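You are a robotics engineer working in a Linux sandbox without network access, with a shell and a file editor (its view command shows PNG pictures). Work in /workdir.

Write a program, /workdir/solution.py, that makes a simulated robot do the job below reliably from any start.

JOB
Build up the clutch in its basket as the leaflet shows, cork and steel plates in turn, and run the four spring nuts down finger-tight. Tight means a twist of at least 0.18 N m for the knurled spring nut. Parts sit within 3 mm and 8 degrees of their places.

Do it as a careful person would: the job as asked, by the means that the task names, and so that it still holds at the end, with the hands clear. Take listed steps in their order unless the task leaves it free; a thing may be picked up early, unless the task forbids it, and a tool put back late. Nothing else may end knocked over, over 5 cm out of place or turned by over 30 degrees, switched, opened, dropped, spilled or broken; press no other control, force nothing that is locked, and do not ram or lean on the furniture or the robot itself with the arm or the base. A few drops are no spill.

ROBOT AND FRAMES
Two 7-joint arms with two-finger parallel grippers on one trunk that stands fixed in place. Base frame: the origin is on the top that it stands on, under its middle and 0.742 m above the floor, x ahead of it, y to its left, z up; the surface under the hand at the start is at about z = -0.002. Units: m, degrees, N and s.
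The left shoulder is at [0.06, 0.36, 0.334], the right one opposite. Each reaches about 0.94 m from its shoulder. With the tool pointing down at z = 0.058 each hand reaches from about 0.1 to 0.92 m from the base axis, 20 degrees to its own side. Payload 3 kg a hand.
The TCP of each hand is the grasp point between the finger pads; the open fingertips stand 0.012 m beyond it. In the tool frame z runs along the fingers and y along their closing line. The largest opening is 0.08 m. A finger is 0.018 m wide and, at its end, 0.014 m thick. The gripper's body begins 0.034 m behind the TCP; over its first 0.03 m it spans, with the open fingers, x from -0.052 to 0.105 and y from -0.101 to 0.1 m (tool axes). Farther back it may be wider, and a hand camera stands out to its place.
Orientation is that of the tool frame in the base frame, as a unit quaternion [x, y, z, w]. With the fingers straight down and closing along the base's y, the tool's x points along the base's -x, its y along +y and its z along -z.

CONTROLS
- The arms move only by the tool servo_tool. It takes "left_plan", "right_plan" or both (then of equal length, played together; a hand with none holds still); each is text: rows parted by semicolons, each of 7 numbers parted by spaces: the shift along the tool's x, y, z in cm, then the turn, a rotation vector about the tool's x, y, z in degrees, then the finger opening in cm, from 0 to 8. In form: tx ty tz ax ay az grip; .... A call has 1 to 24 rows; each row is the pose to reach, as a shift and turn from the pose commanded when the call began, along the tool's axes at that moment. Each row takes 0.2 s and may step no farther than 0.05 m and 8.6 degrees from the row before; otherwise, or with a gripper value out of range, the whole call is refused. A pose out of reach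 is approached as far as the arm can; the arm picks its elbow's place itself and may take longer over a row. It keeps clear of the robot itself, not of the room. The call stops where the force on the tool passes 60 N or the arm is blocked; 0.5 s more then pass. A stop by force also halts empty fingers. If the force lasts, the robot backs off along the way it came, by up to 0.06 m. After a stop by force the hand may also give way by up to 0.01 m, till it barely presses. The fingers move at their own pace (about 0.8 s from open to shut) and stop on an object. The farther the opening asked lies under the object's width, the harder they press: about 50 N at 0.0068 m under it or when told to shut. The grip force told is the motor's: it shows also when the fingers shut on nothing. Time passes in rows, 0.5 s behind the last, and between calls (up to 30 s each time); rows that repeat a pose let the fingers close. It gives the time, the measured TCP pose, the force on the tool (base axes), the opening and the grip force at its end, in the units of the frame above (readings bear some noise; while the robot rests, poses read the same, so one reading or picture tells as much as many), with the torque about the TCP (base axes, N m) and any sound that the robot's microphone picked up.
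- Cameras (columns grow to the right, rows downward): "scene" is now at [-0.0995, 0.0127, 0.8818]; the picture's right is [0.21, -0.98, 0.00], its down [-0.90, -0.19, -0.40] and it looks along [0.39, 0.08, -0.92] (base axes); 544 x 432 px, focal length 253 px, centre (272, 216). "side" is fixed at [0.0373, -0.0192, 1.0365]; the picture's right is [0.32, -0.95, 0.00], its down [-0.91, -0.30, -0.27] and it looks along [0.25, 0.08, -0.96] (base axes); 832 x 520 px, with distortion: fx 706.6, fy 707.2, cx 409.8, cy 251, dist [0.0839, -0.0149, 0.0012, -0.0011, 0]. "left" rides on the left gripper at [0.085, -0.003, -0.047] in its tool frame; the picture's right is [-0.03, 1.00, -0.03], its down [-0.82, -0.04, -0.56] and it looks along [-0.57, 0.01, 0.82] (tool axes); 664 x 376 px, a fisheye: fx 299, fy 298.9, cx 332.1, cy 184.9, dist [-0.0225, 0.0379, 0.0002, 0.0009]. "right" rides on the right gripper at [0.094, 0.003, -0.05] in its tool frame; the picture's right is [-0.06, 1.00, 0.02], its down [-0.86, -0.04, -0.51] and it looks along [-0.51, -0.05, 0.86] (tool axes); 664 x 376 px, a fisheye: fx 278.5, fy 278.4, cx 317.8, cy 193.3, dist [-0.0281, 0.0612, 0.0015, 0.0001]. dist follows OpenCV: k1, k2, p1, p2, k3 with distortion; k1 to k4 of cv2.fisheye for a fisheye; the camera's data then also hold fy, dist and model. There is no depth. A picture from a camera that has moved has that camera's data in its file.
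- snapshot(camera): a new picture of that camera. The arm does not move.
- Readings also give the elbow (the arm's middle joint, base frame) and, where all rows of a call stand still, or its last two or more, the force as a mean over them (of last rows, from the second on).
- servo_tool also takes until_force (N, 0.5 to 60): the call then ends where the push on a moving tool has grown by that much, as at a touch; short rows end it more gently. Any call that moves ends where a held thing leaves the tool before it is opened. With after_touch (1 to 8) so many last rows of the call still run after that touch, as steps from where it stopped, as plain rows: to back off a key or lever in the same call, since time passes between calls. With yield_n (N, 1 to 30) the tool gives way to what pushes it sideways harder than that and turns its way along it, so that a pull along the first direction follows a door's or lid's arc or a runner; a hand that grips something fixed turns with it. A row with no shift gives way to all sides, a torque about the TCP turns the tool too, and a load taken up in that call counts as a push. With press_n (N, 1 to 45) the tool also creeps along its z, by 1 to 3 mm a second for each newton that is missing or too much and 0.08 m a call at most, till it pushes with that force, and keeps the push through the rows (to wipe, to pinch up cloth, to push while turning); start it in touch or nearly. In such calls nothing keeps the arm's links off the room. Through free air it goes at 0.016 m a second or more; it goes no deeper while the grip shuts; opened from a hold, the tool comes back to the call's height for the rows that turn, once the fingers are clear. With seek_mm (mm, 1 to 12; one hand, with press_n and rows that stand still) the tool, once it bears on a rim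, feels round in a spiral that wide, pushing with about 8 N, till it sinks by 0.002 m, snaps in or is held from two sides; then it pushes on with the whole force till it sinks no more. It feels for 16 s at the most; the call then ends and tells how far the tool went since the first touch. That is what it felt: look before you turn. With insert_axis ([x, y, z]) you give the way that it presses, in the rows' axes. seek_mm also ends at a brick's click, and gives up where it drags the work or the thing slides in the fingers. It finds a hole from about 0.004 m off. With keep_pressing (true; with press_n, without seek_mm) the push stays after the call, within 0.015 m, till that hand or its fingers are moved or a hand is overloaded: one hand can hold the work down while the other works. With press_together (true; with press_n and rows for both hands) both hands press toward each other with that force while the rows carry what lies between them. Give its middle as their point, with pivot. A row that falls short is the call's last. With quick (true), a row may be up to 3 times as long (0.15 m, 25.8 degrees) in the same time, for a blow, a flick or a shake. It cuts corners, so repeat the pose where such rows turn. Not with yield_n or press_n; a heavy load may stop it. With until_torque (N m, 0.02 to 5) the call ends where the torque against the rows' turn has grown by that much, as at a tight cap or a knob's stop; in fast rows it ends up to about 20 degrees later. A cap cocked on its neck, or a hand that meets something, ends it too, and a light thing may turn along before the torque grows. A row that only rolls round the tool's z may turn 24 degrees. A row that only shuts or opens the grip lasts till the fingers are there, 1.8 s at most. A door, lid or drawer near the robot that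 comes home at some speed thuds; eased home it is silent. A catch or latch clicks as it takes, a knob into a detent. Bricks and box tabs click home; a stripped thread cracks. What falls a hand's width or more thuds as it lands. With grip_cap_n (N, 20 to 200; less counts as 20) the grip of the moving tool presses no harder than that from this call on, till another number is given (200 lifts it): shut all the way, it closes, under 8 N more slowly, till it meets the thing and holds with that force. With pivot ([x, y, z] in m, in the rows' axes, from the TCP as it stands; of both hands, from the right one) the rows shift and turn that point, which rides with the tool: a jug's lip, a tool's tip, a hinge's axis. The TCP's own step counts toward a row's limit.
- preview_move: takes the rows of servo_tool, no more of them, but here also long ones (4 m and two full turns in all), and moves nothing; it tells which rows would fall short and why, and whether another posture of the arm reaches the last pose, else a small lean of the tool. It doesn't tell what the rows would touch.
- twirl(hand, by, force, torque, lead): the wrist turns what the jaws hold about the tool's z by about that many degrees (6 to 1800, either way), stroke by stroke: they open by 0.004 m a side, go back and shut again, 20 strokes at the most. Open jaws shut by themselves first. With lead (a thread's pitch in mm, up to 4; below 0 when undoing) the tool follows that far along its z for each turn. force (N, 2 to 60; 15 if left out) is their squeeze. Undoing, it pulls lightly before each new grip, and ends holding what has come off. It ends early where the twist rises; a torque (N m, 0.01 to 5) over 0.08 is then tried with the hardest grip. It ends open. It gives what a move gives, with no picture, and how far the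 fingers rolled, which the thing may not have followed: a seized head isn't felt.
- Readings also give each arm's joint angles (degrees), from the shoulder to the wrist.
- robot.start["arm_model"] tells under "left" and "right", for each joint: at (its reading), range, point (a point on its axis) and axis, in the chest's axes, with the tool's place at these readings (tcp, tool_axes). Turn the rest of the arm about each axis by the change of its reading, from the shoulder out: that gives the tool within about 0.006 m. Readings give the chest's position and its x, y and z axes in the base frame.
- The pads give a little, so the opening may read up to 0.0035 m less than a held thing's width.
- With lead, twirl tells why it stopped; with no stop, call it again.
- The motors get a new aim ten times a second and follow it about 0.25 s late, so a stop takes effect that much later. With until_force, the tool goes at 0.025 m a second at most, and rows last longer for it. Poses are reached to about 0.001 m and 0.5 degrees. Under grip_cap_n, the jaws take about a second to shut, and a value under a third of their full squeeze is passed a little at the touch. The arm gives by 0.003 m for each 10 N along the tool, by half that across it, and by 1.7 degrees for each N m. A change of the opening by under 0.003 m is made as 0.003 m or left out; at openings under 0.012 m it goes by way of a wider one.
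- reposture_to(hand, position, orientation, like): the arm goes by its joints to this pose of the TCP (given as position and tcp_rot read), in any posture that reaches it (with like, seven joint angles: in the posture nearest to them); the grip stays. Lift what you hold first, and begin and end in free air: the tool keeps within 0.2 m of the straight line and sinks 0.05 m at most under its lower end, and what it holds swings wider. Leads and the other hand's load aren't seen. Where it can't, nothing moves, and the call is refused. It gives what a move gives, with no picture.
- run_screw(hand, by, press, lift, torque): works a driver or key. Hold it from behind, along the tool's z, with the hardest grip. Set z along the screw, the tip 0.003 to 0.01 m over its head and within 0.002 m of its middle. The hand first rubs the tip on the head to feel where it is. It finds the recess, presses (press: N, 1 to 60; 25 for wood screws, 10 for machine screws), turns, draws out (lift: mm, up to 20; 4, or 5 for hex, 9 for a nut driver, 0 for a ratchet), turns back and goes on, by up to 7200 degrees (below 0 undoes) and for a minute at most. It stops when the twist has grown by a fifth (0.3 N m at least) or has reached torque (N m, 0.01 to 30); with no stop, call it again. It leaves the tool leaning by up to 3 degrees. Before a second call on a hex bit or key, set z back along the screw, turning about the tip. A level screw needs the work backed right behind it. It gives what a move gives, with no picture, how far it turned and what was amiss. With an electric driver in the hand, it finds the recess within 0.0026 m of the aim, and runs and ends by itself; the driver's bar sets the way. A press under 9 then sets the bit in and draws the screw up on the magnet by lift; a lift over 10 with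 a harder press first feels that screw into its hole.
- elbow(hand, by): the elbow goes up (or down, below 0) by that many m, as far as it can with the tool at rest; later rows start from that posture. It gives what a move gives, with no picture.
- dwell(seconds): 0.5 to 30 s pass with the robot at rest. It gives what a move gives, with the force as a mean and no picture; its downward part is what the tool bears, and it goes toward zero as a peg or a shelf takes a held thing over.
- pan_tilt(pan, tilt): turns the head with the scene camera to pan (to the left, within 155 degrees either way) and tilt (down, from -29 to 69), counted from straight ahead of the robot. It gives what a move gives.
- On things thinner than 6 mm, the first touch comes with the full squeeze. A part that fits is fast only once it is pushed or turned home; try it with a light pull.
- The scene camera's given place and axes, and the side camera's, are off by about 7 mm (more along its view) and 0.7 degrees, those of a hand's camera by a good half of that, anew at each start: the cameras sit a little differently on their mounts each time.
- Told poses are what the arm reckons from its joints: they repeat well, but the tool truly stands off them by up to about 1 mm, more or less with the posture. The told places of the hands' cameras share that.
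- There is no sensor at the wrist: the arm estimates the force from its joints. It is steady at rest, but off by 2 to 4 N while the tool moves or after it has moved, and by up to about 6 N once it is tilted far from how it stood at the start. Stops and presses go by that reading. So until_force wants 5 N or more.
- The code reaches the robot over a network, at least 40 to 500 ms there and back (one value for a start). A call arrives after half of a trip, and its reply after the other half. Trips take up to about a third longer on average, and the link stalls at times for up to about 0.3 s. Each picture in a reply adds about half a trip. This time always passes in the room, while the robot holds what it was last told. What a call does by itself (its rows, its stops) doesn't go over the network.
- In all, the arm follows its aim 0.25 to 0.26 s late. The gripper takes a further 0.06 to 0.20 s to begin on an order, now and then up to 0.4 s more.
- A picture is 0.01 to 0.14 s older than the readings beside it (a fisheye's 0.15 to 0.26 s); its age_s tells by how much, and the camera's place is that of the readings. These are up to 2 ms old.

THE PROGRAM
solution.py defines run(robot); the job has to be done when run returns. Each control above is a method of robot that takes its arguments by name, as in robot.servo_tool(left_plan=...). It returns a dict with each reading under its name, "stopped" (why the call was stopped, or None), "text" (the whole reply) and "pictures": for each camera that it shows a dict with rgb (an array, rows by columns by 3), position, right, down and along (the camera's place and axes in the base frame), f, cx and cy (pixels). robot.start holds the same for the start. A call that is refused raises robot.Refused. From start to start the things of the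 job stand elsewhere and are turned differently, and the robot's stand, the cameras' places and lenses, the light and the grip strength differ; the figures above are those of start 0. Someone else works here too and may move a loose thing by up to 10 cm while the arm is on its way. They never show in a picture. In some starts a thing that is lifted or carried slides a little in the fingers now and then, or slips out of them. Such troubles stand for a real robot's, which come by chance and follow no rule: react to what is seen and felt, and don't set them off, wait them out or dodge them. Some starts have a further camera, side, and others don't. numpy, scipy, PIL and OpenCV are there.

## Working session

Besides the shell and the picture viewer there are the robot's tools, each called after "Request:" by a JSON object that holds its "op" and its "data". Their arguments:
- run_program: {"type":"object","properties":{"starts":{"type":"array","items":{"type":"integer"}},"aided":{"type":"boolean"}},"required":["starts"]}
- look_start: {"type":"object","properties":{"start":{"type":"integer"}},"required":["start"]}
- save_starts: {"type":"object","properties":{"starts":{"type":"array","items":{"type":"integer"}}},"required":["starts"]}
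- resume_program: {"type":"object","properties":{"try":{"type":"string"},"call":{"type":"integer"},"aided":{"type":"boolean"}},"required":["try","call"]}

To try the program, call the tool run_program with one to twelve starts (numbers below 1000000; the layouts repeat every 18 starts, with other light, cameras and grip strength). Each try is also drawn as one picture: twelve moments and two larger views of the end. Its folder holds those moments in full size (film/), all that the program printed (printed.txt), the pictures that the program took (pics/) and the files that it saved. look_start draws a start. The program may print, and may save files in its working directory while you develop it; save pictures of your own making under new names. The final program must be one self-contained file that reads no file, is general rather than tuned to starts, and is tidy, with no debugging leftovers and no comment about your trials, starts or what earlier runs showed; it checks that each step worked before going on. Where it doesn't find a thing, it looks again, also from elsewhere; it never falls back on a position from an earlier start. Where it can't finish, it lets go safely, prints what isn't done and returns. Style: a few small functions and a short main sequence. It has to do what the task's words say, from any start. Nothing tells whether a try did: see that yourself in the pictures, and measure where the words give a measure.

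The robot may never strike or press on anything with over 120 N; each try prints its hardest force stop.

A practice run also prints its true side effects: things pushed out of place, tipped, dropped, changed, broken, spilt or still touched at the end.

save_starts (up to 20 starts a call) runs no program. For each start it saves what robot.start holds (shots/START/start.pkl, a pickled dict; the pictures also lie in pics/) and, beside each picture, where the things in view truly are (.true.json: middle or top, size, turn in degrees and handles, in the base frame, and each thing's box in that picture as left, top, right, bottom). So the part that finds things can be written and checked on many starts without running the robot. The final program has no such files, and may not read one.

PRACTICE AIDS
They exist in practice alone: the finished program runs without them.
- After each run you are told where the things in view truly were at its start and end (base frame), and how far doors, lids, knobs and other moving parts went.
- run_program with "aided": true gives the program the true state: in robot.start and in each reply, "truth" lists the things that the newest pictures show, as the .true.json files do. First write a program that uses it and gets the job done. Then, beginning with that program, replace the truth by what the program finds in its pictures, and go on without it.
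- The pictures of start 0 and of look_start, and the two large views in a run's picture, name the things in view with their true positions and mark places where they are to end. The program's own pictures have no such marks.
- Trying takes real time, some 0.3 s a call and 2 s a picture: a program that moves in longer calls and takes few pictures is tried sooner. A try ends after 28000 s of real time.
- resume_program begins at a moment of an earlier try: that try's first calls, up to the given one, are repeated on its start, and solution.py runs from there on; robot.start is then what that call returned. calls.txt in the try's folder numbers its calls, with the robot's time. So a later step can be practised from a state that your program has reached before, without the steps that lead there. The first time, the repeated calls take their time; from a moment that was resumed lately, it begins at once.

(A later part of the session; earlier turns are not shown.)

Request:
{"op": "resume_program", "data": {"try": "023_start9", "call": 586, "aided": true}}

```text
start 9: the program ran to its end; ended at 1315 s after 207 calls; force stops 0; side effects: none; picture: runs/031_start9/film.png
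truly, at the start (base frame, m): cork-lined plate middle [0.31, 0.205, 0.02], turned -83.0 degrees; toothed steel plate middle [0.294, -0.287, 0.02], turned -88.0 degrees; cork-lined plate middle [0.289, 0.335, 0.02], turned -97.0 degrees; toothed steel plate middle [0.445, -0.294, 0.02], turned -92.0 degrees; cork-lined plate middle [0.442, 0.339, 0.02], turned -85.0 degrees; pressure plate middle [0.446, 0.191, 0.027], turned -90.0 degrees; brass thrust button middle [0.224, -0.113, 0.01], turned 33.0 degrees; clutch spring middle [0.474, 0.052, 0.01], turned 160.0 degrees; clutch spring middle [0.257, -0.035, 0.01], turned -63.0 degrees; clutch spring middle [0.175, -0.187, 0.01], turned 97.0 degrees; clutch spring middle [0.2, -0.009, 0.01], turned 127.0 degrees; knurled spring nut middle [0.169, -0.056, 0.005], turned -5.0 degrees; knurled spring nut middle [0.429, -0.114, 0.02], turned 123.0 degrees; knurled spring nut middle [0.53, -0.205, 0.005], turned -106.0 degrees; knurled spring nut middle [0.171, -0.151, 0.005], turned 1.0 degrees; clutch pack leaflet middle [0.631, 0.018, 0.124], turned -91.0 degrees
truly, at the end (base frame, m): cork-lined plate middle [0.305, 0.025, 0.028], turned 178.0 degrees; cork-lined plate middle [0.305, 0.025, 0.033], turned -46.0 degrees; toothed steel plate middle [0.304, 0.025, 0.036], turned -61.0 degrees; cork-lined plate middle [0.305, 0.025, 0.038], turned -136.0 degrees; pressure plate middle [0.305, 0.025, 0.048], turned -92.0 degrees; brass thrust button middle [0.304, 0.026, 0.055], turned 77.0 degrees; clutch spring middle [0.304, -0.004, 0.054], turned -141.0 degrees; clutch spring middle [0.277, 0.025, 0.054], turned -21.0 degrees; clutch spring middle [0.305, 0.052, 0.054], turned 126.0 degrees; clutch spring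 middle [0.332, 0.024, 0.054], turned 51.0 degrees; knurled spring nut middle [0.277, 0.025, 0.069], turned -168.0 degrees; knurled spring nut middle [0.429, -0.114, 0.02], turned 123.0 degrees; knurled spring nut middle [0.53, -0.205, 0.005], turned -106.0 degrees; knurled spring nut middle [0.171, -0.151, 0.005], turned 1.0 degrees; clutch pack leaflet middle [0.631, 0.018, 0.124], turned -91.0 degrees
(21, 60, 20) {} 0 1 2040.0
(200, 60, 20) {} 8 1 0 2049.0
plain 9.0 -99.81661885924953
[[-17.3  -17.4  -16.7  -17.3  -17.6  -16.9  -16.6  -17.7  -20.1  -18.5  -18.4  -18.5  -18.9  -19.  ]
 [ -0.4   -4.    -7.5   -9.5  -10.3  -10.4  -10.1  -11.5  -12.7  -12.6  -12.2  -12.5  -13.4  -13.3 ]
 [  0.26   0.4    0.52   0.61   0.55   0.45   0.44   0.39   0.5    0.39   0.36   0.36   0.32   0.27]
 [  0.36   0.56   0.66   0.86   2.06   2.86   4.56   5.66   6.76   7.56   9.36  11.16  11.36  13.06]
 [  8.     8.     8.     8.     8.     8.     8.     8.     8.     8.     9.     9.     9.     9.  ]]
(200, 60, 20) {} 0 0 2049.0
9.0
[[-33.6  -33.1  -33.2  -35.4  -35.   -34.8  -34.1  -33.3  -33.   -32.2  -32.3  -31.4  -32.2  -32.9 ]
 [  1.6   -1.    -3.5   -7.4  -10.1  -16.2  -18.8  -19.3  -18.9  -19.3  -19.1  -18.9  -19.5  -19.7 ]
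 [  0.28   0.37   0.47   0.62   0.73   1.01   1.05   1.03   0.94   0.81   0.77   0.66   0.68   0.72]
 [ -0.43  -0.33  -0.13  -0.03   0.17   0.47   0.87   1.57   3.57   5.46   6.17   7.46   8.47  10.06]
 [  8.     8.     8.     8.     8.     9.     9.     9.     9.    10.    10.    10.    11.    11.  ]]
(200, 60, 20) {} 2 1 2052.0
12.0
```

```bash
cd /workdir && wc -l src/*.py && cat dev/build.sh
```

```text
  110 src/10_head.py
  152 src/20_camera.py
  165 src/30_models.py
  128 src/40_fit.py
  142 src/45_find.py
  183 src/50_arm.py
  183 src/60_bench.py
  192 src/70_handle.py
  144 src/80_build.py
 1399 total
#!/bin/sh
cd /workdir; cat src/*.py > dev/sol.py; cat dev/sol.py $@ > solution.py
```

```bash
cd /workdir && cat src/10_head.py src/50_arm.py src/80_build.py
```

```text
"""Builds up a multi-plate clutch in its basket and runs its spring nuts down.

Lengths are millimetres and angles are degrees; only the robot's interface uses metres.
"""
import copy
import itertools
from collections import Counter
from contextlib import suppress
from dataclasses import dataclass, field, replace

import cv2
import numpy as np
from numpy.lib.stride_tricks import sliding_window_view
from scipy import ndimage
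from scipy.optimize import least_squares
from scipy.spatial.transform import Rotation

cv2.setNumThreads(1)

UP = np.array([0.0, 0.0, 1.0])


class Trouble(Exception):
    """A step did not work."""


# ---------------------------------------------------------------- geometry

def unit(v):
    return v / (np.linalg.norm(v, axis=-1, keepdims=True) + 1e-12)


def toward(angle):
    """Level unit vector(s) at that azimuth."""
    a = np.radians(angle)
    return np.stack([np.cos(a), np.sin(a), np.zeros_like(a)], -1)


def azimuth(v):
    return np.degrees(np.arctan2(v[1], v[0]))


def wrap(angle, period=360):
    return (angle + period / 2) % period - period / 2


def apart(a, b):
    """Level distance."""
    return np.linalg.norm(np.asarray(a)[..., :2] - np.asarray(b)[..., :2], axis=-1)


def at_height(p, z):
    return np.array([p[0], p[1], z], float)


def grid(*axes):
    return np.stack(np.meshgrid(*axes, indexing="ij"), -1).reshape(-1, len(axes)).astype(float)


def turn(x=0.0, y=0.0, z=0.0):
    return Rotation.from_rotvec([x, y, z], degrees=True).as_matrix()


def turn_of(matrix):
    return Rotation.from_matrix(matrix).as_rotvec(degrees=True)


def downward(heading, pitch=0.0):
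    """Tool axes with the fingers down and the camera facing heading; pitch raises the camera."""
    return turn(z=heading) @ turn(y=180 + pitch)


@dataclass(frozen=True)
class Pose:
    p: np.ndarray
    R: np.ndarray = field(default_factory=lambda: np.eye(3))
    scale: float = 1.0

    def __call__(self, points):
        return self.p + self.scale * np.asarray(points, float) @ self.R.T

    def __matmul__(self, other):
        return Pose(self(other.p), self.R @ other.R, self.scale * other.scale)

    def inverse(self):
        return Pose(-self.p @ self.R / self.scale, self.R.T, 1 / self.scale)

    def shifted(self, by):
        return replace(self, p=self.p + by)

    def spun(self, angle):
        return replace(self, R=self.R @ turn(z=angle))

    @property
    def heading(self):
        return azimuth(self.R[:, 1]) - 90

    @property
    def tilt(self):
        return np.degrees(np.arccos(np.clip(self.R[2, 2], -1, 1)))


def angle_between(a, b):
    return np.linalg.norm(turn_of(a.R.T @ b.R))


def by_score(result):
    return result[-1]


# ---------------------------------------------------------------- arms

TIP = 12.0
WIDE_OPEN = 80.0
MAST, OPEN_GROUND = np.array([20.0, 0.0, 0.0]), np.array([320.0, 0.0, 0.0])
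HAND_BODY = np.concatenate([grid(np.linspace(-30, 30, 7), np.linspace(-101, 101, 21), [-34]),
                            circle(42, -43, 28)[0], circle(52, -43, 36)[0],
                            grid(np.linspace(40, 103, 8), np.linspace(-20, 20, 5), [-42]),
                            circle(55, -110, 8)[0], circle(55, -290, 8)[0]])


def hand_points(opening, closed):
    """The underside of the hand, with the room that its fingers sweep as they close."""
    fingers = [grid([-9, -3, 3, 9], np.linspace(closed / 2, opening / 2 + 14, 6), [TIP])]
    fingers += [grid([-9, 9], np.linspace(closed / 2 + inner, opening / 2 + outer, 3), [z])
                for z, inner, outer in ((3, 0, 15), (-6, 0, 17), (-13, 0, 23), (-20, 10, 28))]
    return np.concatenate([HAND_BODY, *fingers, *[finger * [1, -1, 1] for finger in fingers]])


def lifted(pose, z):
    return replace(pose, p=at_height(pose.p, max(z, pose.p[2])))


class OutOfReach(Trouble):
    """The arm fell short of a pose."""


class Arm:
    def __init__(self, robot, side):
        self.robot, self.side = robot, side
        self.sign = 1 if side == "left" else -1
        self.shoulder = np.array([60.0, 360.0 * self.sign, 0.0])
        self.posts = np.array([self.shoulder, self.shoulder * [1, -1, 1], MAST])
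        self.rest = Pose(np.array([380.0, 275.0 * self.sign, 630.0]), downward(-45 * self.sign))
        self.grip = WIDE_OPEN
        self.optics = self.basket = self.load = self.taken_at = self.let_go = None
        self.call(lambda: robot.start)

    def call(self, control, **arguments):
        """Uses a control that moves the arm; gives the reason if it stopped early."""
        try:
            reply = control(**arguments)
        except self.robot.Refused as refusal:
            raise OutOfReach(str(refusal)) from refusal
        self.aim = self.pose = Pose(np.array(reply[f"{self.side}_position"]) * 1000,
                                    Rotation.from_quat(reply[f"{self.side}_tcp_rot"]).as_matrix())
        self.opening = reply[f"{self.side}_grip_width"] * 1000
        self.torque = reply[f"{self.side}_moment"][2]
        self.joints = np.array(reply[f"{self.side}_joint angles"])
        return reply.get("stopped")

    def plan(self, poses):
        rows, angles = [], np.zeros(3)
        for step in (self.aim.inverse() @ pose for pose in poses):
            short = turn_of(step.R)
            angles = min(short, short - 360 * unit(short), key=lambda way: np.linalg.norm(way - angles))
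            rows.append((*step.p / 10, *angles, self.grip / 10))
        return {f"{self.side}_plan": "; ".join(" ".join(f"{value:.4f}" for value in row) for row in rows)}

    def play(self, poses, **options):
        """Runs through the poses; gives the reason if the robot stopped on the way.

        Rows count from the commanded pose, which is not told, so aim keeps an estimate of it.
        """
        for first in range(0, len(poses), 24):
            *_, meant = batch = poses[first:first + 24]
            stopped = self.call(self.robot.servo_tool, **self.plan(batch), **options)
            if self.load and (self.opening < 3 or "left the tool" in str(stopped)):
                self.let_go, self.load = self.carried, None
                raise Trouble(f"the {self.let_go.kind.name} slipped out")
            if stopped or not self.is_at(meant):
                return stopped
            self.aim = Pose(meant.p + 0.35 * (self.pose.p - meant.p), meant.R @ turn(*0.35 * turn_of(meant.R.T @ self.pose.R)))
        return None

    def is_at(self, goal):
        return np.linalg.norm(self.pose.p - goal.p) < 5 and angle_between(self.pose, goal) < 2.5

    def twist(self, pose):
        """How far the wrist is rolled from the middle of its range."""
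        return wrap(pose.heading - azimuth(pose.p - self.shoulder) + 45 * self.sign)

    def strain(self, pose):
        """How awkward a pose is for this arm."""
        own, other, mast = apart(pose([0, 0, -210]), self.posts)
        return max(0, 315 - own, own - 755, 215 - other, 140 - mast) ** 2 / 70 + own / 300 + (self.twist(pose) / 110) ** 6

    def in_open(self, pose):
        """The pose drawn toward the middle of the bench until the hand has room to turn."""
        places = np.linspace(pose.p, at_height(OPEN_GROUND, pose.p[2]), 30)
        return replace(pose, p=next(p for p in places if all(apart(p, self.posts) > (305, 270, 190))))

    def route(self, start, goal):
        """Poses up to the goal that keep off the arm's own base and within the wrist's range."""
        ends = start, goal
        headings = [azimuth(e.p - self.shoulder) - 45 * self.sign + self.twist(e) for e in ends]
        leans = [turn_of(downward(h).T @ e.R) for h, e in zip(headings, ends)]
        nearest = min(320, *[apart(e.p, self.shoulder) for e in ends])
        swing = np.hypot(np.ptp(headings), np.linalg.norm(leans[1] - leans[0]))
        count = int(max(np.linalg.norm(goal.p - start.p) / (18 if self.load else 28), swing / 7)) + 2
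        poses = []
        for p, heading, lean in zip(*[np.linspace(*pair, count)[1:] for pair in ([start.p, goal.p], headings, leans)]):
            push = max(0, nearest - apart(p, self.shoulder)) * toward(azimuth(p - self.shoulder))
            poses.append(Pose(p + push, downward(heading) @ turn(*lean)))
        return poses

    def detour(self, start, goal):
        """A route that does its turning in the open."""
        stops = start, self.in_open(start), self.in_open(goal), goal
        return [pose for leg in itertools.pairwise(stops) for pose in self.route(*leg)]

    def manages(self, poses):
        return "fall short" not in self.robot.preview_move(**self.plan(poses))["text"]

    def follow(self, poses, **options):
        stopped = self.play(poses, **options)
        if stopped:
            raise Trouble(stopped)
        if not self.is_at(poses[-1]):
            raise OutOfReach(f"the {self.side} hand fell short")

    def go(self, goal, **options):
        self.follow(self.route(self.aim, goal), **options)

    def swing(self, goal, slack=30):
        """A move high above the bench that ends with the elbow upright; over many moves it wanders off."""
        self.play(self.route(self.aim, lifted(self.aim, min(goal.p[2], 190))))
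        self.play(self.detour(self.aim, goal))
        if not self.is_at(goal) or abs(self.joints[2]) > slack:
            self.reposture(goal, [-self.sign * azimuth(goal.p - self.shoulder), 0, 0, 130, 0, 50, self.sign * self.twist(goal) - 45])

    def reposture(self, goal, like):
        self.call(self.robot.reposture_to, hand=self.side, position=(goal.p / 1000).tolist(),
                  orientation=Rotation.from_matrix(goal.R).as_quat().tolist(), like=[float(angle) for angle in like])

    def settle(self, goal):
        """Reaches a pose gently, and as finely as the arm's steps of a millimetre allow."""
        self.go(goal, until_force=12)
        for allowed in (0.4, 0.5, 0.6, 0.7):
            if abs(self.pose.p - goal.p).max() < allowed:
                break
            self.play([goal])

    def feel(self, goal):
        """Creeps to a pose nearby or until it touches; gives how far short of it the hand stays."""
        count = int(np.clip(np.linalg.norm(goal.p - self.aim.p) / 1.5, 1, 24))
        self.play([replace(self.aim, p=p) for p in np.linspace(self.aim.p, goal.p, count + 1)[1:]], until_force=7)
        return np.linalg.norm(goal.p - self.pose.p)

    def unwind(self):
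        """Rolls the wrist back to the middle of its range."""
        self.play([self.aim.spun(angle) for angle in np.linspace(0, self.sign * (self.joints[6] + 45), 24)])

    def rise(self, z):
        if self.aim.p[2] < z - 2:
            self.go(lifted(self.aim, z))

    def jaws(self, opening, **options):
        self.grip = float(np.clip(opening, 0, WIDE_OPEN))
        self.play([self.aim] * 2, **options)

    def grasp(self, part, width):
        """Shuts the jaws on a part and checks that they hold it."""
        self.jaws(0, grip_cap_n=30 if part.kind is SPRING else 200)
        if not -4 < self.opening - width < 2.5:
            self.jaws(width + 8)
            raise Trouble(f"the jaws missed the {part.kind.name}")
        self.load, self.taken_at = Part(part.kind, self.pose.inverse() @ part.pose), self.pose

    def release(self):
        self.let_go, self.load = self.carried, None
        self.jaws(self.opening + 8)

    @property
    def carried(self):
        """The load in the base frame."""
        return Part(self.load.kind, self.pose @ self.load.pose)

    def look(self):
        view = View(self.robot.snapshot(camera=self.side)["pictures"][self.side], self.pose, self.opening)
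        return view.correct(*self.optics) if self.optics else view


# ---------------------------------------------------------------- building up

BUTTON_SEAT, SPRING_SEAT, NUT_START, NUT_SEAT = 46.0, 44.5, 69.0, 64.0
TWIST = 0.3
ATTEMPTS = 7


def insert(bench, arm, seat):
    """Lowers the load onto its seat in the basket."""
    kind, seat = arm.load.kind, arm.basket @ seat
    caught, hover = (arm.basket(z * UP)[2] for z in (kind.caught, STUD_TOP + 5))
    seats = [seat.spun(angle) for angle in np.arange(0, 360, kind.period)]
    poses = [lifted(spun, caught) @ arm.load.pose.inverse() for spun in seats]
    seat = seats[bench.approach(arm, poses, bench.crowding(poses, hand_points(arm.opening + 8, arm.opening + 8)))]
    for _ in range(3):
        check_load(arm)
        arm.settle(lifted(seat, hover) @ arm.load.pose.inverse())
        arm.feel(arm.aim.shifted((seat.p[2] - 1 - hover) * UP))
        if arm.carried.pose.p[2] > caught:
            arm.play([arm.aim] * 3, press_n=8, seek_mm=3, insert_axis=(-arm.aim.R[2]).tolist())
        if arm.carried.pose.p[2] < caught:
            return
        arm.rise(bench.clear_height)
    raise Trouble(f"the {kind.name} does not go in")


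def place(bench, goal):
    arm = fetch(bench, goal.kind)
    insert(bench, arm, goal.pose)
    arm.release()
    arm.rise(bench.clear_height)


def seen_at(bench, goal):
    """Looks at a seat in the basket; gives the part that is on it, if any."""
    kind, seat = goal.kind, bench.working.basket @ goal.pose
    views = bench.look_at(bench.working, at_height(seat.p, bench.basket(WALL_TOP * UP)[2]))
    if kind in (CORK, STEEL):
        part = Part(kind, seat)
        good = (warmth(views, part) > 0.45) == (kind is CORK) and find_stray(views, kind, seat.p, 70, bench.working.basket).score < FAINT
        return part if good else None
    guess = search(views, [Part(kind, seat)], (0, 0, 8)).pose if kind is NUT else seat
    pose, support = fit(views, kind.outline, guess, (2, 2, 2), lean=2 * (kind is PLATE), spin=3, reaches=(3, 2, 2))
    good = support > 0.41 and apart(pose.p, seat.p) < 2.5 and pose.p[2] < seat.p[2] + 2.5 and pose.tilt < 3
    return Part(kind, pose) if good else None


def take_nut(bench, nut):
    if not nut:
        raise Trouble("the nut is not down on its spring")
    arm = bench.working
    take_hold(bench, arm, nut, standing_grips(nut, leans=[0]))
    arm.load = None
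    return arm


def run_down(bench, nut):
    """Spins a nut down its stud; tells whether the wrist felt it come tight."""
    arm = take_nut(bench, nut)
    for _ in range(3):
        stopped = arm.call(arm.robot.twirl, hand=arm.side, by=1800, lead=1.0, force=60, torque=TWIST)
        if stopped:
            break
    arm.grip = arm.opening
    arm.rise(bench.clear_height)
    arm.unwind()
    return "torque asked" in str(stopped)


def try_twist(bench, nut):
    """Turns a nut on slowly with the hardest grip; gives the twist that it bore."""
    arm = take_nut(bench, nut)
    arm.play([arm.aim.spun(angle) for angle in range(2, 41, 2)], until_torque=TWIST + 0.1)
    held = arm.torque
    arm.jaws(arm.opening + 8)
    borne = abs(held - arm.torque)
    arm.rise(bench.clear_height)
    return borne


def tighten(bench, nut, goal):
    felt = run_down(bench, nut)
    borne = try_twist(bench, seen_at(bench, Part(NUT, Pose(at_height(goal.pose.p, NUT_SEAT)))))
    if not felt and borne < 0.2:
        raise Trouble("the nut does not come tight")


def install(bench, goal, again):
    """Brings a part onto its seat. After any trouble it looks at how things stand and goes on from there."""
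    empty_hands(bench)
    part = again and seen_at(bench, goal)
    if not part:
        if again:
            bench.survey()
        place(bench, goal)
        part = seen_at(bench, goal)
    if not part:
        raise Trouble(f"the {goal.kind.name} is not on its seat")
    if goal.kind is NUT:
        tighten(bench, part, goal)
    bench.seated.append(Part(goal.kind, bench.basket @ goal.pose))


def persist(step, *arguments):
    """Repeats a step until it works."""
    for attempt in range(ATTEMPTS - 1):
        with suppress(Trouble):
            return step(*arguments, again=attempt > 0)
    return step(*arguments, again=True)


def withdraw(bench):
    """Lets go of everything and takes the hands away."""
    for _ in range(2):
        with suppress(Trouble):
            empty_hands(bench)
    for arm in bench.arms:
        with suppress(Trouble):
            if arm.load:
                arm.feel(replace(arm.aim, p=at_height(arm.aim.p, bench.basket.p[2] + TIP)))
                arm.release()
            bench.park(arm)


def leaflet_order():
    """The parts on their seats, in the basket's frame."""
    levels = itertools.accumulate((kind.height for kind in STACK), initial=HUB_FLOOR)
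    goals = [Part(kind, Pose(z * UP, turn(z=15 * (kind is STEEL)))) for kind, z in zip(STACK, levels)]
    goals.append(Part(BUTTON, Pose(BUTTON_SEAT * UP)))
    for kind, z in (SPRING, SPRING_SEAT), (NUT, NUT_START):
        goals += [Part(kind, Pose(POST_CIRCLE * toward(angle) + z * UP)) for angle in (0, 180, 90, 270)]
    return goals


def run(robot):
    bench, goals = Bench(robot), leaflet_order()
    try:
        persist(bench.explore)
        for goal in goals:
            persist(install, bench, goal)
    except Trouble as trouble:
        print(f"Stopped: {trouble}. Not done: {', '.join(goal.kind.name for goal in goals[len(bench.seated):])}.")
    finally:
        withdraw(bench)
```

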